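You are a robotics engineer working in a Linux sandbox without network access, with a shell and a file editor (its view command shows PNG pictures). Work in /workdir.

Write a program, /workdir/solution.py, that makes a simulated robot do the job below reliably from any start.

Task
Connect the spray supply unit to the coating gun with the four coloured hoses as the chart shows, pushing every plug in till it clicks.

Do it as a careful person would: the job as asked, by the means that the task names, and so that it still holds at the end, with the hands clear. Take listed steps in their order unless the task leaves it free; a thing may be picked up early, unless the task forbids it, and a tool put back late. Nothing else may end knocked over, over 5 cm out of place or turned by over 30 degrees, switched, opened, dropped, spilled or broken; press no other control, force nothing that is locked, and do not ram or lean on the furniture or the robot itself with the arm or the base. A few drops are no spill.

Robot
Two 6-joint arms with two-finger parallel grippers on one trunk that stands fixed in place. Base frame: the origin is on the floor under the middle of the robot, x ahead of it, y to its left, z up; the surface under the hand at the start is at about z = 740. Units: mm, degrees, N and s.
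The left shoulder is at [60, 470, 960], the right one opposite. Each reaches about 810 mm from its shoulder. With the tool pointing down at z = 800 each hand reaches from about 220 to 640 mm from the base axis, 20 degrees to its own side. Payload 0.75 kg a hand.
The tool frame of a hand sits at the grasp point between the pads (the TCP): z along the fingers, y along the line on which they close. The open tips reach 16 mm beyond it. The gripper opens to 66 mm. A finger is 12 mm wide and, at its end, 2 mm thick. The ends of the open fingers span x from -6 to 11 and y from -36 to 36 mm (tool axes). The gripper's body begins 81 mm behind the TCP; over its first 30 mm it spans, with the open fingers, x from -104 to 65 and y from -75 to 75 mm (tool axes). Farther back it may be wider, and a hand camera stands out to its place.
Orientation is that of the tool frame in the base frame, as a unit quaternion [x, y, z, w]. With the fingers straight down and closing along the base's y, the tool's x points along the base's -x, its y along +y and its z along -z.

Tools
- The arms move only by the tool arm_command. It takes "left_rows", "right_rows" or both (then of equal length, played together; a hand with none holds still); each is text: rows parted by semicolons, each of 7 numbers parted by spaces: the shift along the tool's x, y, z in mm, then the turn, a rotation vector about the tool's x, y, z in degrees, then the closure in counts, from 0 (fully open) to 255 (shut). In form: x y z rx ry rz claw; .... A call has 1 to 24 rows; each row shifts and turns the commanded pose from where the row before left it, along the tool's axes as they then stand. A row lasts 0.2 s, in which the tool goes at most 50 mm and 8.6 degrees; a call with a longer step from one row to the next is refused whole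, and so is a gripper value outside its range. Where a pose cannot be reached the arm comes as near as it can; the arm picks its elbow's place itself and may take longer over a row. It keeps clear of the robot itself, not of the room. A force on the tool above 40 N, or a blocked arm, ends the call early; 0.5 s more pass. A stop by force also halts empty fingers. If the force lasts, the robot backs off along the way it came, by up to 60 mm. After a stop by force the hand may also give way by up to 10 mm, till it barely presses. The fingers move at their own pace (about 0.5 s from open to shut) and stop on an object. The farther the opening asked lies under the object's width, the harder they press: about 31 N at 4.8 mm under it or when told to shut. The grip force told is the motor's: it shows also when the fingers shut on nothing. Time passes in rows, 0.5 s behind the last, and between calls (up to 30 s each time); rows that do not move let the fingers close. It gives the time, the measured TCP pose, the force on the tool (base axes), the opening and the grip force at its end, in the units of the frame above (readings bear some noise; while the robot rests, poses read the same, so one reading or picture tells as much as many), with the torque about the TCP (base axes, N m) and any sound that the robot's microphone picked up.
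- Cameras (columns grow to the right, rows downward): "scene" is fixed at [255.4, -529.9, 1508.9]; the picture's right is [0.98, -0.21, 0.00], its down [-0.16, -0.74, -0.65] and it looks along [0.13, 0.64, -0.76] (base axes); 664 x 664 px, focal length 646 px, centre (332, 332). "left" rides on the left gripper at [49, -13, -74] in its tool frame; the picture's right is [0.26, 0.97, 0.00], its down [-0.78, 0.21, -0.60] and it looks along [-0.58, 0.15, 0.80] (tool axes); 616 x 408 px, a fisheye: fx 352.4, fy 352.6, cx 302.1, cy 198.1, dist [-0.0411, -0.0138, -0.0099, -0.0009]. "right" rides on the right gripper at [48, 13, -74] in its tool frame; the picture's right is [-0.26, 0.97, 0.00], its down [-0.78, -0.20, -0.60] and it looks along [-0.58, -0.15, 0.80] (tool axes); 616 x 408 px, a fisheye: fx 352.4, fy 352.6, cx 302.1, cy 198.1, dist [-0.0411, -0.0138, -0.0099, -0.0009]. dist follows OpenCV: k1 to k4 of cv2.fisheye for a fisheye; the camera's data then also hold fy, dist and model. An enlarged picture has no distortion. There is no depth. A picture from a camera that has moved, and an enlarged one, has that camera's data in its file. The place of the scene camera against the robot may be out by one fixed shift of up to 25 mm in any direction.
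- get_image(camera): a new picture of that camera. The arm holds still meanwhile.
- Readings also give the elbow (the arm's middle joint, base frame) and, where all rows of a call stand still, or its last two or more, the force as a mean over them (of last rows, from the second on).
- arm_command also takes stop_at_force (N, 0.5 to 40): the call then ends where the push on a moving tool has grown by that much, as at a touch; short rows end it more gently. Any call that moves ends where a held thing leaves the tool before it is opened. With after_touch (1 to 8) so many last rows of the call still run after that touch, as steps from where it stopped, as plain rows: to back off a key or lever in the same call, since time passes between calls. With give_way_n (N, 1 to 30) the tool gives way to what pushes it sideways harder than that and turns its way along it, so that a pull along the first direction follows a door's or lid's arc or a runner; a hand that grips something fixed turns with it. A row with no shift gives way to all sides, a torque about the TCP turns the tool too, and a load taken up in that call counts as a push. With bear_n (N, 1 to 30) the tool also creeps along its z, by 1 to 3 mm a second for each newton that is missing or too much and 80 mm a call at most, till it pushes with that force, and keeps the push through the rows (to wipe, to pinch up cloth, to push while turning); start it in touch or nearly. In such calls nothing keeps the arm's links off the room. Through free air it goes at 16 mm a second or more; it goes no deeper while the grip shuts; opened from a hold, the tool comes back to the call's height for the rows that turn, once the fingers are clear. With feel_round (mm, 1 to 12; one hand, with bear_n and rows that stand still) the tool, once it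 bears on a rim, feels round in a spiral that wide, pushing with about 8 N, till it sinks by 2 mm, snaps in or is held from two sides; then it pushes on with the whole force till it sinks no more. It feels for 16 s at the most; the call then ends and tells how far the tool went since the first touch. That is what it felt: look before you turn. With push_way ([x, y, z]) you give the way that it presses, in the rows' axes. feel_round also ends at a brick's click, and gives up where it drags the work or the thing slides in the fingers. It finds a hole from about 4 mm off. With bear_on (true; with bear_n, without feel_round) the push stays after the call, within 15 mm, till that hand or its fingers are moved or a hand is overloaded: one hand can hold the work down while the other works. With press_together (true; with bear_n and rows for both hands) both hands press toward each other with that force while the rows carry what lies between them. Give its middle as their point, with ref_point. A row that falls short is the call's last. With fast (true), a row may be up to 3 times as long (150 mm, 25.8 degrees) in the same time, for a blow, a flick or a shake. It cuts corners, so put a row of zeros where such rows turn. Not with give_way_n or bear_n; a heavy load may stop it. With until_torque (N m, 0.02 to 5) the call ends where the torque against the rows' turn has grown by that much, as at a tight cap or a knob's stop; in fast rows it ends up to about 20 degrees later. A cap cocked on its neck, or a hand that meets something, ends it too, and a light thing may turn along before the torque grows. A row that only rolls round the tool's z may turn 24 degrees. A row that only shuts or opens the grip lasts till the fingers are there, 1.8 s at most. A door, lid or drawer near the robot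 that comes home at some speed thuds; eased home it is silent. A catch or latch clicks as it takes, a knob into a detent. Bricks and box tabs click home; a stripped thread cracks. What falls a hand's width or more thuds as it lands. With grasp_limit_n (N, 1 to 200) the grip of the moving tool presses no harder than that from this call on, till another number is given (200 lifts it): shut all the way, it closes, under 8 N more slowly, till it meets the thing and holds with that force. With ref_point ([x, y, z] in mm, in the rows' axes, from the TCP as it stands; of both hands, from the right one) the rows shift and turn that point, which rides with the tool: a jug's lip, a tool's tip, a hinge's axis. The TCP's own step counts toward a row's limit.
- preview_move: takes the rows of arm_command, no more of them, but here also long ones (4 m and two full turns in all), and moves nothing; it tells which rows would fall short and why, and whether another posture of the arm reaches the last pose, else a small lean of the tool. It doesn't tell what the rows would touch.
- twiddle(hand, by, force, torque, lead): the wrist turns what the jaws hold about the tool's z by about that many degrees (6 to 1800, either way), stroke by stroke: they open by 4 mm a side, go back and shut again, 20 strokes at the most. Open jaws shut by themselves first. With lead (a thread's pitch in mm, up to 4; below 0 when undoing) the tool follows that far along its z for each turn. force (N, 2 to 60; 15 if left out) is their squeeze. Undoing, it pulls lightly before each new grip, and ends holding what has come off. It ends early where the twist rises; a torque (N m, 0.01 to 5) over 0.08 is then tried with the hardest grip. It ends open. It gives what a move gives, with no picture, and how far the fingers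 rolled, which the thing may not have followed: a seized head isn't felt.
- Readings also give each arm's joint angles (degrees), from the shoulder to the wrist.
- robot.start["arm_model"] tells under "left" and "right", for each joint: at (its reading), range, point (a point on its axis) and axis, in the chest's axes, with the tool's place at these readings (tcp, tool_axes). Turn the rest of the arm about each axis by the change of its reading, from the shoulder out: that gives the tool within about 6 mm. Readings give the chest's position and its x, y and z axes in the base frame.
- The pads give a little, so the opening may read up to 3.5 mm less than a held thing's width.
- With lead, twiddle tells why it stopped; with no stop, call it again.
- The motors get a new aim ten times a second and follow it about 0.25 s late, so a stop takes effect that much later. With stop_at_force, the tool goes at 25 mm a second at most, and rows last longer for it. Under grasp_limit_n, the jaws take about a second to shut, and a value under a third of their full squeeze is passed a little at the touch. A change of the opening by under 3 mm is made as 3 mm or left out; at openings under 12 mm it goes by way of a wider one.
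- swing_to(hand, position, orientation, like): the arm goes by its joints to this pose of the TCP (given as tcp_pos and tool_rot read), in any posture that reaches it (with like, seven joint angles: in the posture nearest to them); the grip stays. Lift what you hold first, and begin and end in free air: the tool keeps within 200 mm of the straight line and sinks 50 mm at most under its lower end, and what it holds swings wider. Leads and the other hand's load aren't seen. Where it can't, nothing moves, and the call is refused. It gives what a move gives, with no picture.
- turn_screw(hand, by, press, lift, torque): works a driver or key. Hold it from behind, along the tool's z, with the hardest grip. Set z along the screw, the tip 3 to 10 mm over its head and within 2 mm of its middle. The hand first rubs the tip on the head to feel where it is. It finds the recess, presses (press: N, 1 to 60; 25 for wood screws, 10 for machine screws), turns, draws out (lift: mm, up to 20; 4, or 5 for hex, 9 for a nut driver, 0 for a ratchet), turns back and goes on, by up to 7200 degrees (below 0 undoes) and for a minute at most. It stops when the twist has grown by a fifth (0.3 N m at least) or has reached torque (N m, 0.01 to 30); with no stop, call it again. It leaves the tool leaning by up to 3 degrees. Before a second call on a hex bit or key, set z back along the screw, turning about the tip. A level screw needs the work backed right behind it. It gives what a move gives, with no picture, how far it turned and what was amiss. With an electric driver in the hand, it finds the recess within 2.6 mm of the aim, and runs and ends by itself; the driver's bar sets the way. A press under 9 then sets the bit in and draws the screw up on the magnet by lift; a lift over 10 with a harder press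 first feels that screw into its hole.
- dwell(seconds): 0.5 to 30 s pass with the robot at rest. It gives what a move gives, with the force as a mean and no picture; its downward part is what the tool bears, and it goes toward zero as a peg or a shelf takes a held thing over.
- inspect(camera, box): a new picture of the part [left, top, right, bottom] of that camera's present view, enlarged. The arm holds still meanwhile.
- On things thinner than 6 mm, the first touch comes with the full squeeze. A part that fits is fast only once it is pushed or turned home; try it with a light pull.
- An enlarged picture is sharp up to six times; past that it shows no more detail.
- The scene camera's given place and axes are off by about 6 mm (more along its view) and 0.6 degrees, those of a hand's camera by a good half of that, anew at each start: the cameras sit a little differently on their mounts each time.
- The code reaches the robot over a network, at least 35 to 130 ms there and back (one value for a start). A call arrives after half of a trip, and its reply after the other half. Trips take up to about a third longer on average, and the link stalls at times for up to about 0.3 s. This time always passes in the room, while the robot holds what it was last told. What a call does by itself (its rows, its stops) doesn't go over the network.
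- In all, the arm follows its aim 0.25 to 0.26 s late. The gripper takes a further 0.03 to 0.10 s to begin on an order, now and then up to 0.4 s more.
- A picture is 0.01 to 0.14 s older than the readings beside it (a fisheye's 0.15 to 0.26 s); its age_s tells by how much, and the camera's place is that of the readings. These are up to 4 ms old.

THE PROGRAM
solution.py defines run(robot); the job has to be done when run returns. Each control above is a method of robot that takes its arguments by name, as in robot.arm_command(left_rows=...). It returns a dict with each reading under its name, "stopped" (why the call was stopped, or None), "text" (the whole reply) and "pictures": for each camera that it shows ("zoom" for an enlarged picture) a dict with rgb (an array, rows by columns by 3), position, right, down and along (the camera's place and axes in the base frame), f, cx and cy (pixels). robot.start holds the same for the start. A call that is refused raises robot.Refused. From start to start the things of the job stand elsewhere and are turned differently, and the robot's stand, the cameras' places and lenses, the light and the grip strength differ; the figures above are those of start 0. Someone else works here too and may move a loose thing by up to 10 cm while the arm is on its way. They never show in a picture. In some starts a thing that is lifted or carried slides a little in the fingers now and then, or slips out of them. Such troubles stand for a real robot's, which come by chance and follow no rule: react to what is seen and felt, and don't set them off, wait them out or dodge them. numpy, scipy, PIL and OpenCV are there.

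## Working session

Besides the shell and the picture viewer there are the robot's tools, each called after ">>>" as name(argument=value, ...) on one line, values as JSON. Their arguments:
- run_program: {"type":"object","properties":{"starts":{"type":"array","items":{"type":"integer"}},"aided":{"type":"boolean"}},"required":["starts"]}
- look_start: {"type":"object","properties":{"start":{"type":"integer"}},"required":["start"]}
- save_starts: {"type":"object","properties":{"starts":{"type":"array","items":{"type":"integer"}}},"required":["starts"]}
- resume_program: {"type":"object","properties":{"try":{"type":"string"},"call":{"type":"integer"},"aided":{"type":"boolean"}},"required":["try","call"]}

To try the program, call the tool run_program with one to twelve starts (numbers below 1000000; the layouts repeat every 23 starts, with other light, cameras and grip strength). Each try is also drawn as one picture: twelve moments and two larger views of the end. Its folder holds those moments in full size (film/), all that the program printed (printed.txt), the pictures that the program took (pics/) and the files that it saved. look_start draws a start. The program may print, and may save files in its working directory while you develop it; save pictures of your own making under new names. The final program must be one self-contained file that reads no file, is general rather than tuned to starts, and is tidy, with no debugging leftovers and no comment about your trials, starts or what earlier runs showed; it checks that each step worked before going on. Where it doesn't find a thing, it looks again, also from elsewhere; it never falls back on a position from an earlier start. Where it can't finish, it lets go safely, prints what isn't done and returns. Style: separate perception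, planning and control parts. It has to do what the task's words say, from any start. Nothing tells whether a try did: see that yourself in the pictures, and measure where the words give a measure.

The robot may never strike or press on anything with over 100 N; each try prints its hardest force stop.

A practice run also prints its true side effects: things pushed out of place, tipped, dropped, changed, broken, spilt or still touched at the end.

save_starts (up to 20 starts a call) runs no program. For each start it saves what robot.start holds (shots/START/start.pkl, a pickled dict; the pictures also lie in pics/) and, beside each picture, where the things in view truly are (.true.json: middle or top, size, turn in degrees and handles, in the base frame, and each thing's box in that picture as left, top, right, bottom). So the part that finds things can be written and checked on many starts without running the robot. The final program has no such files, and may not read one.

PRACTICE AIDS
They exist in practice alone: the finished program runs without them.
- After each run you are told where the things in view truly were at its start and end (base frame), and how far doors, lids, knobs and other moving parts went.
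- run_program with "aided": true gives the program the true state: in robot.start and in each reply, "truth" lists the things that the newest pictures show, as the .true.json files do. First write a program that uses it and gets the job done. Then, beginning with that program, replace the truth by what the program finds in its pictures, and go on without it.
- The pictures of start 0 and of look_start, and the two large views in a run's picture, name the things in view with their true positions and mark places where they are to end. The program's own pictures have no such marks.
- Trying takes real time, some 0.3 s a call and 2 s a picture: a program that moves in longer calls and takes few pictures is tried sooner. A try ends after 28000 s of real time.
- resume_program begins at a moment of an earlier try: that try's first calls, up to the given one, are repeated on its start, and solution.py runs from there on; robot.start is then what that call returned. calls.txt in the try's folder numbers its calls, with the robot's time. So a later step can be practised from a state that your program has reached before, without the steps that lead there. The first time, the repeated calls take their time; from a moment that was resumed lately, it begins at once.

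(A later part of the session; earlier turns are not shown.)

View /workdir/tmp/m.png

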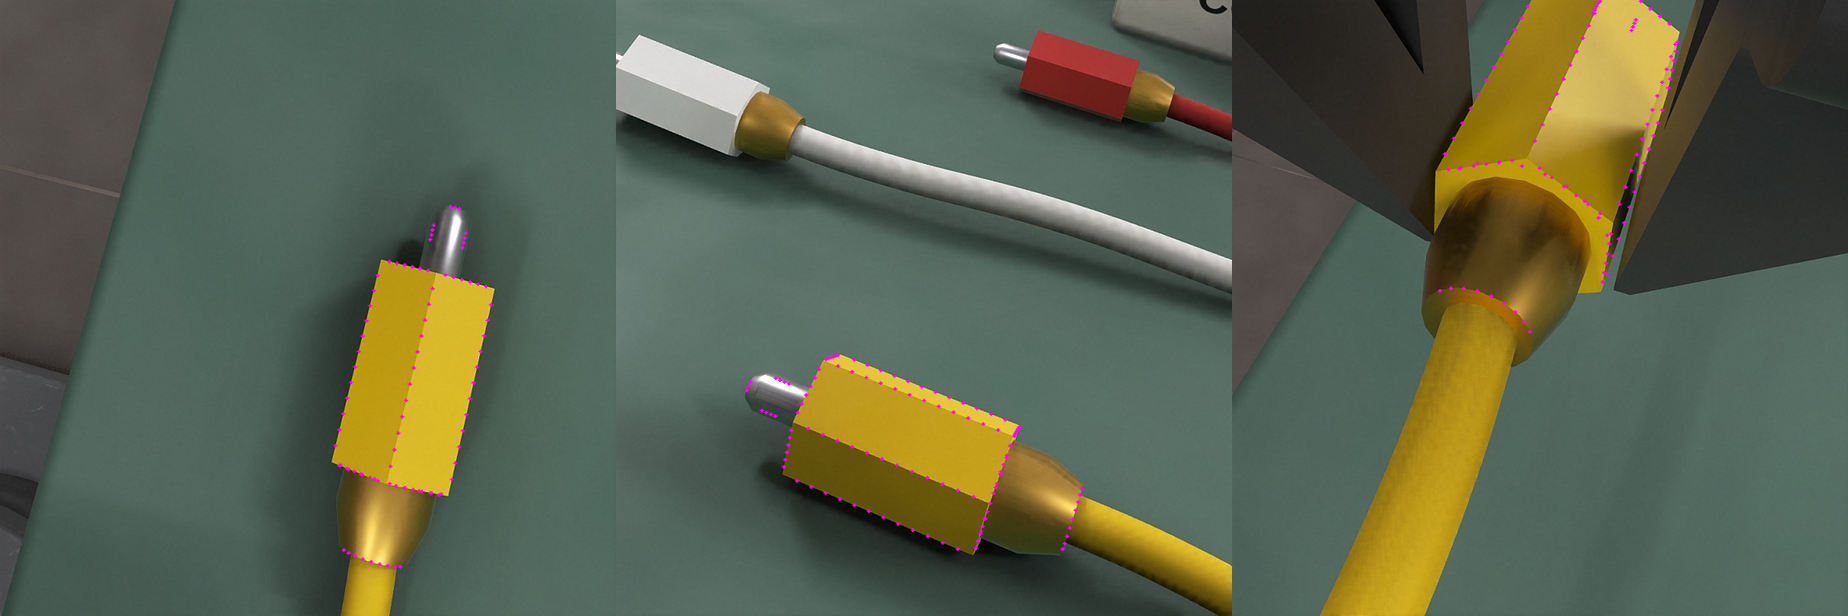

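```bash
cd /workdir; ls; ls dev runs; cat dev/kin.py dev/cam.py dev/base.py dev/exp2.py
```

```text
dev
pics
runs
shots
solution.py
start0
tmp
dev:
base.py
cam.py
exp1.py
exp2.py
face.py
fing.py
fing2.py
handcal.py
kin.py
mont.py
plugm.py
scenecal.py
track.py

runs:
002_start1
004_start0
005_start0
006_start0
006_start23
007_start0
import numpy as np
from scipy.spatial.transform import Rotation as Rot
def rotv(v): return Rot.from_rotvec(v).as_matrix()
class Kin:
    J=[0,1,3,4,5,6]
    def __init__(s, start, side):
        m=start['arm_model'][side]
        C=np.array(start['chest axes']).T; c=np.array(start['chest position'])
        s.q0=np.radians(np.array(m['at'])[s.J]); s.rng=np.radians(np.array(m['range'])[s.J])
        s.pt=np.array(m['point'])[s.J]@C.T+c; ax=np.array(m['axis'])[s.J]@C.T; s.ax=ax/np.linalg.norm(ax,axis=1)[:,None]
        s.tcp=C@np.array(m['tcp'])+c; s.R0=Rot.from_matrix(C@np.array(m['tool_axes']).T).as_matrix()
    def fk(s,q):
        R=np.eye(3); t=np.zeros(3); A=[];P=[]
        for j in range(6):
            A.append(R@s.ax[j]); P.append(R@s.pt[j]+t)
            Rj=rotv(s.ax[j]*(q[j]-s.q0[j])); t=R@(s.pt[j]-Rj@s.pt[j])+t; R=R@Rj
        p=R@s.tcp+t; A=np.array(A);P=np.array(P)
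        return p,R@s.R0,np.vstack([np.cross(A,p-P).T,A.T])
    def ik(s,p,R,q):
        q=np.array(q,float)
        for i in range(60):
            p1,R1,J=s.fk(q); e=np.r_[p-p1,200*Rot.from_matrix(R@R1.T).as_rotvec()]
            if np.linalg.norm(e)<1e-3: break
            J=J*np.array([1,1,1,200,200,200])[:,None]
            dq=J.T@np.linalg.solve(J@J.T+np.eye(6)*min(400,np.linalg.norm(e)*4+1e-3),e)
            q=np.clip(q+dq*min(1,.3/np.abs(dq).max()),s.rng[:,0],s.rng[:,1])
        return q,np.linalg.norm(e)
import numpy as np, cv2, json
class Cam:
    def __init__(s,d,rgb=None):
        s.rgb=d.get('rgb',rgb); s.p=np.array(d['position'],float)
        U,_,V=np.linalg.svd(np.array([d['right'],d['down'],d['along']],float).T); s.R=U@V
        s.f=np.array([d['f'],d.get('fy',d['f'])]); s.c=np.array([d['cx'],d['cy']]); s.k=np.array(d['dist']) if d.get('model')=='fisheye' else None
    def proj_c(s,X):
        X=np.asarray(X,float)
        if s.k is None: return X[...,:2]/X[...,2:]*s.f+s.c
        r=np.hypot(X[...,0],X[...,1]); th=np.arctan2(r,X[...,2]); t2=th*th
        d=th*(1+t2*(s.k[0]+t2*(s.k[1]+t2*(s.k[2]+t2*s.k[3]))))
        return X[...,:2]*(d/np.maximum(r,1e-9))[...,None]*s.f+s.c
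    def proj(s,X): return s.proj_c((np.asarray(X,float)-s.p)@s.R)
    def ray_c(s,uv):
        m=(np.asarray(uv,float)-s.c)/s.f
        if s.k is None:
            v=np.concatenate([m,np.ones(m.shape[:-1]+(1,))],-1); return v/np.linalg.norm(v,axis=-1,keepdims=True)
        d=np.linalg.norm(m,axis=-1); th=d.copy()
        for _ in range(8):
            t2=th*th; th=d/(1+t2*(s.k[0]+t2*(s.k[1]+t2*(s.k[2]+t2*s.k[3]))))
        return np.concatenate([m*(np.sin(th)/np.maximum(d,1e-9))[...,None],np.cos(th)[...,None]],-1)
    def ray(s,uv): return s.ray_c(uv)@s.R.T
def load(path):
    return Cam(json.load(open(path[:-4]+'.json')),cv2.imread(path)[...,::-1].copy())
import pickle, time
from scipy.optimize import least_squares
np.set_printoptions(suppress=True, linewidth=200, precision=2)
def tool_rot(yaw, pitch, roll=0):
    return Rot.from_euler('ZXY', [yaw, roll, -pitch], degrees=True).as_matrix() @ np.diag([-1.0, 1.0, -1.0])
LOG=[]
UP=np.radians([.2,.64,.65,.15,.2,.15]); DN=np.radians([-.2,-1.7,-.4,-.15,-.25,-.15])
class Arm:
    def __init__(s, robot, side):
        s.r, s.side = robot, side; s.K=Kin(robot.start,side)
        s.read(robot.start); s.p,s.R=s.pm.copy(),s.Rm.copy(); s.claw=0; s.qc=s.q.copy()
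        s.up,s.dn=UP.copy(),DN.copy()
    def read(s,rep):
        s.rep=rep
        s.pm = np.array(rep[s.side + '_tcp_pos']); s.Rm = Rot.from_quat(rep[s.side + '_tool_rot']).as_matrix()
        s.q,_=s.K.ik(s.pm,s.Rm,np.radians(np.array(rep[s.side+'_joint angles'])[Kin.J]))
    def go(s, p, R=None, step=40, still=1, say=True, **kw):
        p = np.array(p, float)
        if R is None: R=s.R
        rv = Rot.from_matrix(s.R.T @ R).as_rotvec()
        n = max(1, int(np.ceil(max(np.linalg.norm(p - s.p) / step, np.degrees(np.linalg.norm(rv)) / 8))))
        rows = []; Rk = s.R
        for k in range(n):
            d = Rk.T @ (p - s.p) / n
            rows.append(' '.join('%.3f' % v for v in [*d, *np.degrees(rv / n)]) + ' %d' % s.claw)
            Rk = Rk @ Rot.from_rotvec(rv / n).as_matrix()
        rows += ['0 0 0 0 0 0 %d' % s.claw] * still
        rep = s.r.arm_command(**{s.side + '_rows': ';'.join(rows)}, **kw)
        s.p, s.R = p, R; s.read(rep); s.qc,e=s.K.ik(p,R,s.q)
        if say: print(s.side[0], 'cmd',p, 'pm', s.pm, 'lag', np.degrees(s.qc-s.q), 'F',rep[s.side + '_force'], 'open',rep[s.side+'_opening'],rep[s.side+'_gripper_force'], rep['t'], rep['stopped'] or '')
        LOG.append((s.side,p,R,{k:v for k,v in rep.items() if k not in('pictures','truth')}))
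        return rep
    def settle(s,p,R,tries=3,tol=1.0,step=40):
        p=np.array(p,float)
        for k in range(tries):
            qt,e=s.K.ik(p,R,s.q); dq=qt-s.q; q0=s.q.copy()
            lag=np.where(dq>0,s.up,s.dn); small=np.abs(dq)<np.radians(.06)
            lag=np.where(small,np.clip(s.qc-s.q,s.dn*.7+s.up*.3,s.dn*.3+s.up*.7),lag)
            pc,Rc,_=s.K.fk(qt+lag); s.go(pc,Rc,step=step,say=False)
            mv=s.q-q0; l=s.qc-s.q
            s.up=np.where(mv>np.radians(.1),.5*s.up+.5*l,s.up); s.dn=np.where(mv<-np.radians(.1),.5*s.dn+.5*l,s.dn)
            err=s.pm-p; print('  settle',s.side[0],p,'err',err,Rot.from_matrix(s.Rm@R.T).as_rotvec(degrees=True),'lag',np.degrees(l),s.rep[s.side+'_force'],s.rep['stopped'] or '')
            if np.linalg.norm(err)<tol: break
    def grip(s,claw,n=3,**kw):
        s.claw=claw; return s.go(s.p,still=n,**kw)
    def pic(s,box=None):
        r=s.r.get_image(camera=s.side) if box is None else s.r.inspect(camera=s.side,box=box)
        d=r['pictures'][s.side if box is None else 'zoom']
        LOG.append(('pic',s.side,{k:v for k,v in d.items()},{k:v for k,v in s.rep.items() if k not in('pictures','truth')},r.get('truth')))
        return Cam(d)
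def run(robot):
  try:
    L, R = Arm(robot, 'left'), Arm(robot, 'right')
    D=rotv(np.radians([-2,2.5,6.5])); d=np.array([4,5,2.])
    def to(p,o,n=2): L.settle(np.array(p)-d,D.T@tool_rot(*o),n)
    to((295,370,810),(90,-25),1); L.pic(); L.pic([220,40,400,220])
    to((260,345,800),(0,30),1); L.pic();  L.pic([220,40,400,220])
    L.grip(128)
    to((302,315,800),(90,15)); L.pic()
    to((302,340,770),(90,15)); L.pic()
    to((302,340,760),(90,15),1); 
    to((302,340,754),(90,15),1); L.pic()
    print(L.grip(255,4)['text']); L.pic()
    to((302,340,800),(90,15),1); L.pic(); L.pic([220,20,400,200])
    to((380,280,820),(30,15),1); L.pic()
    to((420,268,797),(0,15)); L.pic(); L.pic([220,20,400,200])
    R.settle((400,100,830),tool_rot(70,45),1); R.pic(); R.pic([200,100,400,300])
    to((455,268,797),(0,15)); L.pic()
    to((470,268,797),(0,15)); L.pic(); L.pic([150,20,450,320]); robot.inspect(camera='scene',box=[280,150,420,290])
  finally:
    pickle.dump(LOG,open('log.pkl','wb'))
```

```bash
cd /workdir; cat dev/face.py dev/track.py dev/fing.py dev/fing2.py dev/plugm.py dev/mont.py
```

```text
import sys; sys.path.insert(0,'dev')
from cam import *
from kin import *
from scipy.optimize import least_squares
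from scipy.ndimage import map_coordinates
import pickle
np.set_printoptions(suppress=True,precision=2,linewidth=200)
OFF=np.array([36,82,128,174,281,327,373,419.])
def rings(rgb):
    f=rgb.astype(np.float32); y=((f[...,0]+f[...,1])/2-f[...,2])/(f.sum(2)/3+20)
    m=((y>.33)&(f[...,1]>.72*f[...,0])&(f[...,0]>f[...,1])).astype(np.uint8)
    cs,h=cv2.findContours(m,cv2.RETR_CCOMP,cv2.CHAIN_APPROX_NONE); out=[]
    for c,hh in zip(cs,h[0] if h is not None else []):
        if hh[3]>=0 or hh[2]<0 or len(c)<20: continue
        e=cv2.fitEllipse(c); a=cv2.contourArea(c)
        if abs(a/(np.pi*e[1][0]*e[1][1]/4)-1)<.06 and e[1][0]>.4*e[1][1]: out.append([*e[0],e[1][1]])
    return np.array(out).reshape(-1,3)
def edges(cam,F,P,N,reach):
    u=cam.proj(P); n=cam.proj(P+.1*N)-u
    return u,n
def model(X,Y):
    P=[];T=[];N=[];ch=[]
    a=np.arange(24)*np.pi/12; d=np.c_[0*a,np.cos(a),np.sin(a)]; t=np.c_[0*a,-np.sin(a),np.cos(a)]
    for o in OFF:
        P.append(np.array([X,Y-o,788])+11*d); N.append(d); T.append(t); ch+= [0]*24
    y=np.arange(8,205,5.)
    for z,s in [(823,-1)]:
        P.append(np.c_[X+0*y,Y-y,z+0*y]); N.append(np.tile([0,0,s],(len(y),1))); T.append(np.tile([0,1,0],(len(y),1))); ch+=[1]*len(y)
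    return np.vstack(P),np.vstack(T).astype(float),np.vstack(N).astype(float),np.array(ch)
def fit(cam,tcp,X,Y,x0=None,show=None):
    p0,R0=cam.p.copy(),cam.R.copy()
    def put(x):
        D=rotv(np.radians(x[3:])); cam.R=D@R0; cam.p=tcp+x[:3]+D@(p0-tcp)
    S=np.c_[np.full(8,X),Y-OFF,np.full(8,788)]
    r=rings(cam.rgb)
    if len(r)<2: return None
    best=None
    for k in range(8):
      for i in range(len(r)):
        x=np.zeros(6)
        def f1(x): put(x); return np.r_[cam.proj(S[k])-r[i,:2],x[:3]/5,x[3:]/3]
        put(x)
        if np.linalg.norm(cam.proj(S[k])-r[i,:2])>70: continue
        x=least_squares(f1,x).x
        def f2(x):
            put(x); d=np.linalg.norm(cam.proj(S)[None]-r[:,None,:2],axis=2).min(1); return np.r_[d,x[:3]/5,x[3:]/3]
        s=least_squares(f2,x,loss='soft_l1')
        if best is None or s.cost<best.cost: best=s
    if best is None: return None
    x=best.x
    f=cam.rgb.astype(np.float32); chans=[(f[...,0]+f[...,1])/2-f[...,2],-f[...,0]]
    P,T,N,ch=model(X,Y)
    for reach in [8,4,2]:
        put(x); u=cam.proj(P); t=cam.proj(P+.1*T)-u; n=np.c_[-t[:,1],t[:,0]]; n/=np.linalg.norm(n,axis=1)[:,None]
        n*=np.sign(((cam.proj(P+.1*N)-u)*n).sum(1))[:,None]
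        s=np.arange(-reach-1,reach+1.01,.25); pts=u[:,None]+n[:,None]*s[None,:,None]
        v=np.where(ch[:,None]==0,*[map_coordinates(c,[pts[...,1],pts[...,0]],order=1,cval=np.nan) for c in chans])
        g=v[:,:-8]-v[:,8:]; g=np.nan_to_num(g,nan=-1); k=g.argmax(1); ok=(g.max(1)>18)&(k>0)&(k<g.shape[1]-1)
        w=np.clip(g-.6*g.max(1)[:,None],0,None); off=(w*s[4:-4]).sum(1)/(w.sum(1)+1e-9); tgt=u+n*off[:,None]
        def f3(x): put(x); return np.r_[((cam.proj(P[ok])-tgt[ok])*n[ok]).sum(1)/.4,x[:3]/30,x[3:]/10]
        sol=least_squares(f3,x,loss='cauchy'); x=sol.x
    res=f3(x)[:-6]*.4
    cov=np.linalg.inv(sol.jac.T@sol.jac)
    return x,len(r),(np.abs(res)<.8).sum(),np.median(np.abs(res)),np.sqrt(np.diag(cov)),np.median(res[ch[ok]==0])
if __name__=='__main__':
  for run in sys.argv[1:]:
    LOG=pickle.load(open(run+'/log.pkl','rb'))
    for e in LOG:
        if e[0]!='pic': continue
        side,d,rep=e[1:4]; cam=Cam(d); tcp=np.array(rep[side+'_tcp_pos']); Rt=Rot.from_quat(rep[side+'_tool_rot']).as_matrix()
        o=fit(cam,tcp,510,350)
        if o is None: continue
        print(side[0],tcp.round(),np.array(rep[side+'_joint angles'])[Kin.J].round(),'dp',o[0][:3].round(1),'dr',o[0][3:].round(1),'tool',(Rt.T@o[0][:3]).round(1),(Rt.T@o[0][3:]).round(1),o[1:3],round(o[3],2),round(o[5],2),o[4][[2,4,5]])
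import sys; sys.path.insert(0,'dev')
from face import *
def tone(rgb,blur=0.7):
    return cv2.GaussianBlur(np.sqrt(rgb.astype(np.float32)/255+.02),(0,0),blur)
def sample(img,uv):
    uv=uv.astype(np.float32); sh=uv.shape[:-1]; uv=uv.reshape(-1,sh[-1],2)
    return cv2.remap(img,uv[...,0],uv[...,1],cv2.INTER_LINEAR,borderMode=cv2.BORDER_REPLICATE).reshape(sh+img.shape[2:])
def find_edges(img,u,n,reach,half=1.0,weak=.02):
    s=np.arange(-reach-half-.5,reach+half+.51,.5); k=int(half*4)
    v=sample(img,u[:,None]+n[:,None]*s[None,:,None])
    g=np.linalg.norm(v[:,k:]-v[:,:-k],axis=2); at=(s[k:]+s[:-k])/2
    peak=(g[:,1:-1]>=g[:,:-2])&(g[:,1:-1]>=g[:,2:])&(g[:,1:-1]>weak)
    sc=peak*g[:,1:-1]/(g[:,1:-1]+.05)*np.exp(-.5*(at[1:-1]/reach)**2*2)
    i=sc.argmax(1)+1; r=np.arange(len(u)); a,b,c=g[r,i-1],g[r,i],g[r,i+1]
    off=at[i]+.25*(a-c)/np.minimum(a-2*b+c,-1e-6)
    h,w=img.shape[:2]
    ok=(sc.max(1)>0)&(u[:,0]>3)&(u[:,1]>3)&(u[:,0]<w-4)&(u[:,1]<h-4)
    return off,ok
def normals(cam,P,T):
    u=cam.proj(P); t=cam.proj(P+.1*T)-u; t/=np.linalg.norm(t,axis=-1,keepdims=True)+1e-9
    return u,np.stack([-t[...,1],t[...,0]],-1)
def seg(a,b,n,e=.08):
    a,b=np.array(a,float),np.array(b,float); t=np.linspace(e,1-e,n)[:,None]
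    return a+t*(b-a),np.tile((b-a)/np.linalg.norm(b-a),(n,1))
def draw(cam,P,ok=None,zoom=1):
    im=cv2.resize(cam.rgb[...,::-1].copy(),None,fx=zoom,fy=zoom,interpolation=cv2.INTER_CUBIC)
    for k,u in enumerate(cam.proj(P)): cv2.circle(im,(int(round(((u[0]+.5)*zoom-.5)*16)),int(round(((u[1]+.5)*zoom-.5)*16))),20,(255,0,255) if ok is None or ok[k] else (255,255,0),-1,cv2.LINE_AA,4)
    return im
import sys; sys.path.insert(0,'dev')
from face import *
def toolcam(st,side,d=None):
    c=Cam(d or st['pictures'][side]); tcp=np.array(st[side+'_tcp_pos']); Rt=Rot.from_quat(st[side+'_tool_rot']).as_matrix()
    c.p=Rt.T@(c.p-tcp); c.R=Rt.T@c.R; return c
if __name__=='__main__':
  for s,side,pts in [(0,'left',[(422,142,1),(410,170,1),(420,220,1),(499,190,1),(196,86,-1),(192,119,-1),(160,180,-1),(120,95,-1),(120,117,-1)]),(22,'left',[(418,145,1),(406,171,1),(416,220,1),(499,194,1),(205,92,-1),(201,125,-1),(174,180,-1)]),(8,'right',[(185,153,-1),(197.5,179,-1),(188,230,-1),(130,186,-1),(401,99,1),(405,131,1),(430,190,1)])]:
    st=pickle.load(open(f'shots/{s}/start.pkl','rb')); c=toolcam(st,side); print(side,c.p,c.R.T.round(3).tolist())
    for u,v,sg in pts:
        r=c.ray([u,v]); print('  ',c.p+r*(33*sg-c.p[1])/r[1], c.p+r*(16-c.p[2])/r[2])
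  for side in ['left','right']:
    print(np.array([toolcam(pickle.load(open(f'shots/{s}/start.pkl','rb')),side).p for s in range(0,23,4)]).round(1).tolist())
import sys; sys.path.insert(0,'dev')
from track import *
from fing import toolcam
def fmodel(g,side,w):
    xa,xb,far,near,ox,oy,th,zb=g; s=1 if side=='left' else -1; h=w/2
    parts=[]
    for y in (s*h,-s*h):
        parts+=[seg((xa,y,16),(xb,y,zb),8,.15),seg((xb,y,zb),(xb-far*14,y,zb-14),10)]
    parts+=[seg((xa,s*h,16),(xa+near*20,s*h,-4),10), seg((xa,-s*(h+th),16),(xa+near*14,-s*(h+th+oy*14),2),10)]
    return np.vstack([p[0] for p in parts]),np.vstack([p[1] for p in parts])
g=np.array([11,1,.23,.3,.3,.3,1.2,16.]); C=[]
for s in range(25):
    st=pickle.load(open(f'shots/{s}/start.pkl','rb'))
    for side in ['left','right']:
        c=toolcam(st,side); C.append((c,side,st[side+'_opening'],tone(c.rgb),c.p.copy()))
X=np.zeros((len(C),3))
for k,(c,side,w,img,p0) in enumerate(C):
    P,T=fmodel(g,side,w); u,n=normals(c,P,T)
    G=np.stack(np.meshgrid(*[np.arange(-8,8.1,.7)]*3),-1).reshape(-1,3)
    U=c.proj(P[None]-G[:,None]); gi=tone(c.rgb,1.5); d=np.linalg.norm(sample(gi,U+1.5*n)-sample(gi,U-1.5*n),axis=-1)
    X[k]=G[(d/(d+.05)).mean(1).argmax()]
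for reach in [4,3,2,2,1.5]:
    obs=[]
    for k,(c,side,w,img,p0) in enumerate(C):
        P,T=fmodel(g,side,w); u,n=normals(c,P-X[k],T); off,ok=find_edges(img,u,n,reach); obs.append((u+n*off[:,None],n,ok))
    def f(x):
        gg=x[:8]; XX=x[8:].reshape(-1,3); r=[]
        M={}
        for k,(c,side,w,img,p0) in enumerate(C):
            if (side,w) not in M: M[side,w]=fmodel(gg,side,w)[0]
            t,n,ok=obs[k]; r.append(((c.proj(M[side,w]-XX[k])-t)*n).sum(1)*ok/.4)
        return np.concatenate(r+[XX.ravel()/3,(gg-g)/5])
    sp=np.zeros((len(C)*56+len(C)*3+8,8+3*len(C)),bool); sp[:,:8]=1
    for k in range(len(C)): sp[k*56:k*56+56,8+3*k:11+3*k]=1; sp[len(C)*56+3*k:len(C)*56+3*k+3,8+3*k:11+3*k]=1
    sol=least_squares(f,np.r_[g,X.ravel()],jac_sparsity=sp,loss='soft_l1',max_nfev=25,x_scale='jac'); g=sol.x[:8]; X=sol.x[8:].reshape(-1,3)
    r=f(sol.x)[:len(C)*56].reshape(len(C),56)*.4
    print(g.round(3).tolist(),np.median(np.abs(r)),X.mean(0),X.std(0))
print(np.c_[X,(np.abs(r)<.7).mean(1)][[0,1,2,3,46,47,48,49]], (np.abs(r)<.7).mean(1).min(), np.abs(X).max(0))
print(np.median(r[0::2],0))
import sys; sys.path.insert(0,'dev')
from track import *
from mont import mont
# plug frame: x toward tip, z through a corner
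G0=dict(r=8.5,L=26.,rf=6.5,re=4.2,Lf=10.,rn=2.6,Ln=10.,mid=.5)
def pmodel(g,eye):
    r,L,rf,re,Lf,rn,Ln,rm=g
    a=np.arange(6)*np.pi/3; c=np.c_[0*a,np.sin(a),np.cos(a)]*r; ex=np.array([1.,0,0])
    nf=(c+np.roll(c,-1,0))/2; vis=((eye-nf)*nf).sum(1)>0
    P=[]
    for k in range(6):
        k1=(k+1)%6
        if vis[k] or vis[k-1]: P.append(seg(c[k]-ex*L/2,c[k]+ex*L/2,12))
        if vis[k]: P.append(seg(c[k]+ex*L/2,c[k1]+ex*L/2,6,.15)); P.append(seg(c[k]-ex*L/2,c[k1]-ex*L/2,6,.15))
    up=eye*[0,1,1]; d=np.linalg.norm(up); up=up/d; sd=np.cross(ex,up)
    for s in (1,-1):
        P.append(seg(ex*(L/2+Ln*.45)+s*sd*rn,ex*(L/2+Ln*.7)+s*sd*rn,4))
    t=np.linspace(-1,1,9)[:,None]
    P.append((-ex*(L/2+Lf)+re*(np.cos(t)*up+np.sin(t)*sd),-np.sin(t)*up+np.cos(t)*sd))
    t=np.linspace(-1,1,9)[:,None]
    P.append((-ex*(L/2)+rf*(np.cos(t)*up+np.sin(t)*sd),-np.sin(t)*up+np.cos(t)*sd))
    P.append(seg(ex*(L/2+Ln)-sd*.7,ex*(L/2+Ln)+sd*.7,3))
    return np.vstack([p[0] for p in P]),np.vstack([p[1] for p in P])
def pose(x,p0,R0): return p0+x[:3],R0@rotv(np.radians(x[3:6]))
if __name__=='__main__':
    P_='runs/007_start0/pics/'
    g=np.array(list(G0.values()))
    k=616/480*1920/1778
    # hand-picked corners in the flipped montage: top-front, top-rear, side-front, side-rear
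    picks={'003_zoom':([(759-444.5,198),(724-444.5,349),(720-444.5,188),(684-444.5,333),(801-444.5,208),(768-444.5,357)],[(13,0,8.5),(-13,0,8.5),(13,7.36,4.25),(-13,7.36,4.25),(13,-7.36,4.25),(-13,-7.36,4.25)]),
      '007_zoom':([(1485-1333.5,263),(1622-1333.5,316),(1461-1333.5,309),(1609-1333.5,367),(1454-1333.5,342),(1591-1333.5,399)],[(13,0,8.5),(-13,0,8.5),(13,7.36,4.25),(-13,7.36,4.25),(13,7.36,-4.25),(-13,7.36,-4.25)]),
      '024_zoom':([(665-444.5,850-738),(592-444.5,861-738),(720-444.5,893-738),(767-444.5,762-738),(712-444.5,948-738)],[(-13,0,8.5),(-13,7.36,4.25),(-13,-7.36,4.25),(13,-7.36,4.25),(-13,-7.36,-4.25)])}
    V=[]
    for n,(uv,X) in picks.items():
        c=load(P_+n+'.png'); uv=615-np.array(uv)*k; X=np.array(X,float)
        p0=np.array([302,345,747. if n<'02' else 790]); R0=Rot.from_euler('z',90,degrees=True).as_matrix()
        def f(x): p,R=pose(x,p0,R0); return (c.proj(p+X@R.T)-uv).ravel()
        s=least_squares(f,np.zeros(6)); print(n,s.x,np.abs(s.fun).max()); V.append([c,tone(c.rgb,1),*pose(s.x,p0,R0)])
    X=np.zeros((3,6))
    for reach in [14,10,6,4,3,2]:
        obs=[]
        for (c,img,p0,R0),x in zip(V,X):
            p,R=pose(x,p0,R0); eye=R.T@(c.p-p); P,T=pmodel(g,eye); u,n=normals(c,p+P@R.T,T@R.T); off,ok=find_edges(img,u,n,reach); obs.append((u+n*off[:,None],n,ok,eye))
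        def f(z):
            r=[]
            for (c,img,p0,R0),x,(t,n,ok,eye) in zip(V,z[8:].reshape(-1,6),obs):
                p,R=pose(x,p0,R0); P=pmodel(z[:8],eye)[0]
                r.append(((c.proj(p+P@R.T)-t)*n).sum(1)*ok/(reach/4) if len(P)==len(t) else np.ones(len(t))*50)
            return np.concatenate(r+[[(z[0]-8.5)*1e3],(z[:8]-g)/3])
        s=least_squares(f,np.r_[g,X.ravel()],loss='cauchy'); g=s.x[:8]; X=s.x[8:].reshape(-1,6); print(g,np.median(np.abs(s.fun))*reach/4)
    ims=[]
    for (c,img,p0,R0),x in zip(V,X):
        p,R=pose(x,p0,R0); P,T=pmodel(g,R.T@(c.p-p)); ims.append(draw(c,p+P@R.T)); print(p,Rot.from_matrix(R).as_euler('ZYX',degrees=True),np.linalg.norm(p-c.p))
    mont(ims,'tmp/m.png',3,None,True)
import sys,cv2,numpy as np
def mont(fs,out,cols=2,w=None,flip=False):
    ims=[]
    for f in fs:
        im=cv2.imread(f) if isinstance(f,str) else f
        if flip: im=np.ascontiguousarray(im[::-1,::-1])
        if w: im=cv2.resize(im,(w,int(im.shape[0]*w/im.shape[1])),interpolation=cv2.INTER_AREA if w<im.shape[1] else cv2.INTER_CUBIC)
        if isinstance(f,str): cv2.putText(im,f.split('/')[-1][:-4],(5,15),0,.5,(0,255,255),1)
        ims.append(im)
    W=max(i.shape[1] for i in ims); rows=[]
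    for k in range(0,len(ims),cols):
        g=ims[k:k+cols]; H=max(i.shape[0] for i in g); r=np.zeros((H,W*cols,3),np.uint8)
        for j,i in enumerate(g): r[:i.shape[0],j*W:j*W+i.shape[1]]=i
        rows.append(r)
    cv2.imwrite(out,np.vstack(rows))
if __name__=='__main__':
    a=sys.argv[1:]
    mont(a[4:],a[0],int(a[1]),int(a[2]) or None,a[3]=='1')
```

```bash
cd /workdir; cat runs/007_start0/calls.txt | cut -c1-200 | tail -20; tail -20 runs/007_start0/printed.txt; ls runs/007_start0/pics; cat shots/0/pics/*scene.true.json | head -c 5000
```

```text
19 18.9 s arm_command
20 19.0 s get_image
21 19.1 s inspect
22 21.5 s arm_command
23 21.6 s get_image
24 23.1 s arm_command
25 24.1 s arm_command
26 24.2 s get_image
27 24.3 s inspect
28 27.3 s arm_command
29 27.4 s get_image
30 27.5 s inspect
31 28.5 s arm_command
32 29.5 s arm_command
33 29.6 s get_image
34 30.6 s arm_command
35 31.5 s arm_command
36 31.6 s get_image
37 31.7 s inspect
38 31.8 s inspect
right_mean force: [1.57, 2.53, 1.5]
right_moment: [-0.02, 0.1, 0.03]
right_opening: 66.1
right_gripper_force: 0.1
right_joint angles: [62.8, 35.1, 0.0, 35.9, 0.0, 109.7, 62.7]
right_elbow: [161.1, -273.0, 1171.0]
left joints allow a turn about the tool's z of: [320.0, -30.0]
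chest position: [0.1, 0.0, 960.0]
chest axes: [[1.0, 0.0, 0.0], [0.0, 1.0, 0.0], [0.0, 0.0, 1.0]]
stops so far: 1, the hardest at 52 N
stopped in row 1 (left hand): the force on the tool passed its limit at 52 N (the readings are from after the stop); the commanded pose is now the measured one
  settle l [298. 335. 798.] err [-6.9 -1.3  2.2] [-0.23  2.19  1.92] lag [ 1.96  0.25  0.92 -5.49 -1.98  3.15] [-3.1, 0.0, -12.0] 
  settle l [376. 275. 818.] err [1.6 3.6 2.7] [0.86 0.54 0.12] lag [ 2.33  1.36  1.24 -6.1  -2.32  3.59] [-10.5, 6.8, 4.9] 
  settle l [416. 263. 795.] err [-6.4  1.  -3.2] [-1.13  1.66  1.29] lag [ 2.48  1.41  0.27 -7.32 -1.42  4.85] [-11.2, 6.7, 4.6] 
  settle l [416. 263. 795.] err [-2.3  0.6 -0.4] [-0.08  1.02  0.98] lag [ 2.51  1.33  0.85 -7.49 -1.93  4.73] [-10.2, 9.6, 3.3] 
  settle r [400. 100. 830.] err [-1.5 -4.8 -6.7] [-0.75  0.79 -0.09] lag [-0.    0.6  -0.22 -0.29 -0.5   0.16] [-13.1, -16.6, 6.4] 
  settle l [451. 263. 795.] err [-4.6 -2.5 -2. ] [-0.16  0.91  0.74] lag [ 1.83  1.18  0.75 -6.53 -2.07  3.57] [-7.5, 4.3, 5.1] 
  settle l [451. 263. 795.] err [-1.5  1.1 -1.1] [0.32 0.42 0.45] lag [ 2.    0.02  0.95 -6.62 -2.04  3.3 ] [3.0, -4.1, -1.7] 
  settle l [466. 263. 795.] err [-1.8  1.6 -1.8] [-0.08  0.45  0.75] lag [ 2.15  1.19  0.52 -6.35 -1.88  3.34] [-13.2, 7.2, 3.2] 
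  settle l [466. 263. 795.] err [-1.3  1.3 -1.3] [0.32 0.2  0.34] lag [ 2.4   0.05  0.49 -6.22 -1.72  2.86] [-4.4, 3.5, -4.0] 
000_left.json
000_left.png
000_right.json
000_right.png
000_scene.json
000_scene.png
002_left.json
002_left.png
003_zoom.json
003_zoom.png
006_left.json
006_left.png
007_zoom.json
007_zoom.png
012_left.json
012_left.png
015_left.json
015_left.png
018_left.json
018_left.png
021_left.json
021_left.png
023_left.json
023_left.png
024_zoom.json
024_zoom.png
026_left.json
026_left.png
030_left.json
030_left.png
031_zoom.json
031_zoom.png
033_right.json
033_right.png
034_zoom.json
034_zoom.png
038_left.json
038_left.png
041_left.json
041_left.png
042_zoom.json
042_zoom.png
043_zoom.json
043_zoom.png
{"time_s": 0.0, "things": [{"name": "blue spray hose", "centre": [459.0, 17.0, 744.0], "corners": [[440.0, -219.0, 747.0], [440.0, -219.0, 747.0], [478.0, 252.0, 747.0], [478.0, 252.0, 747.0]], "top_z": 747.0, "box": [349, 253, 408, 508]}, {"name": "blue hose plug", "centre": [479.0, 273.0, 747.0], "size": [17.0, 15.0, 46.0], "yaw": -5.0, "tilt": 90, "foot_top_z": [740.0, 755.0], "box": [344, 236, 355, 256]}, {"name": "blue hose plug", "centre": [439.0, -240.0, 747.0], "size": [17.0, 15.0, 46.0], "yaw": 176.0, "tilt": 90, "foot_top_z": [740.0, 755.0], "box": [402, 507, 419, 545]}, {"name": "yellow spray hose", "centre": [299.0, 88.0, 744.0], "corners": [[302.0, 324.0, 747.0], [296.0, -148.0, 747.0], [296.0, -148.0, 747.0], [302.0, 324.0, 747.0]], "top_z": 747.0, "box": [242, 260, 284, 479]}, {"name": "yellow hose plug", "centre": [302.0, 345.0, 747.0], "size": [17.0, 15.0, 46.0], "yaw": -1.0, "tilt": 90, "foot_top_z": [740.0, 755.0], "box": [241, 223, 247, 238]}, {"name": "yellow hose plug", "centre": [296.0, -169.0, 747.0], "size": [17.0, 15.0, 46.0], "yaw":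 179.0, "tilt": 90, "foot_top_z": [740.0, 755.0], "box": [277, 478, 293, 513]}, {"name": "red spray hose", "centre": [431.0, 92.0, 744.0], "corners": [[409.0, -143.0, 747.0], [409.0, -143.0, 747.0], [445.0, 328.0, 747.0], [445.0, 328.0, 747.0]], "top_z": 747.0, "box": [322, 227, 369, 460]}, {"name": "red hose plug", "centre": [444.0, 348.0, 747.0], "size": [17.0, 15.0, 46.0], "yaw": 2.0, "tilt": 90, "foot_top_z": [740.0, 755.0], "box": [315, 212, 326, 230]}, {"name": "red hose plug", "centre": [408.0, -164.0, 747.0], "size": [17.0, 15.0, 46.0], "yaw": 177.0, "tilt": 90, "foot_top_z": [740.0, 755.0], "box": [363, 459, 379, 493]}, {"name": "white spray hose", "centre": [401.0, 160.0, 746.0], "corners": [[370.0, 394.0, 747.0], [461.0, -67.0, 748.0], [461.0, -67.0, 748.0], [370.0, 394.0, 747.0]], "top_z": 750.0, "box": [278, 218, 391, 406]}, {"name": "white hose plug", "centre": [369.0, 415.0, 748.0], "size": [17.0, 15.0, 46.0], "yaw": -178.0, "tilt": 94, "foot_top_z": [739.0, 758.0], "box": [272, 194, 279, 208]}, {"name": "white hose plug", "centre": [468.0, -86.0, 748.0], "size": [17.0, 15.0, 46.0], "yaw": 19.0, "tilt": 90, "foot_top_z": [740.0, 755.0], "box": [387, 404, 409, 431]}]}
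```

View /workdir/runs/007_start0/film.png

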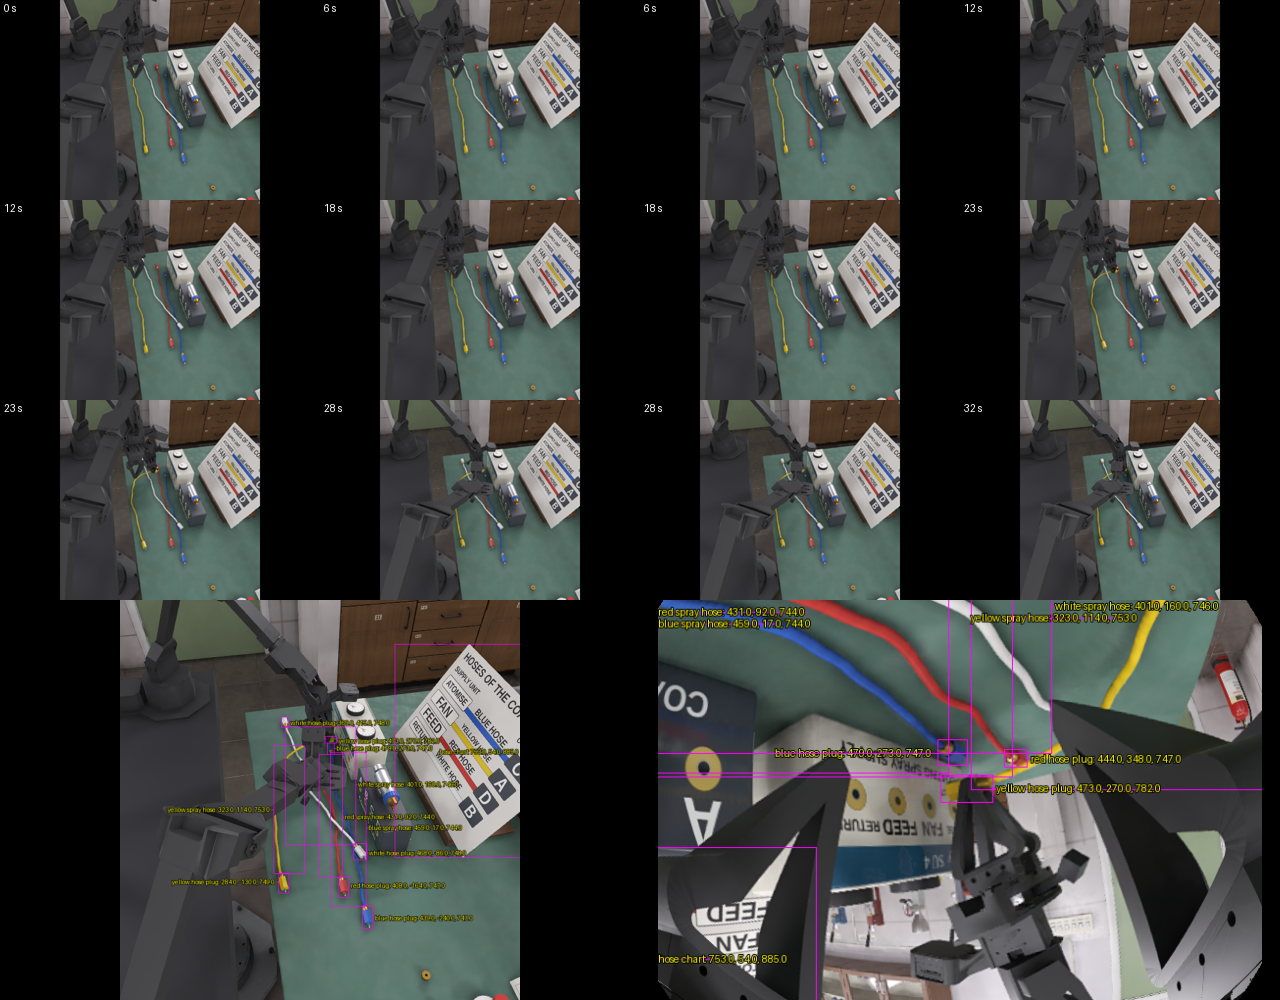

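```bash
cd /workdir; P=runs/007_start0/pics; python3 dev/mont.py tmp/m.png 2 640 1 $P/030_left.png $P/041_left.png $P/031_zoom.png $P/042_zoom.png
```

```text
(no output)
```

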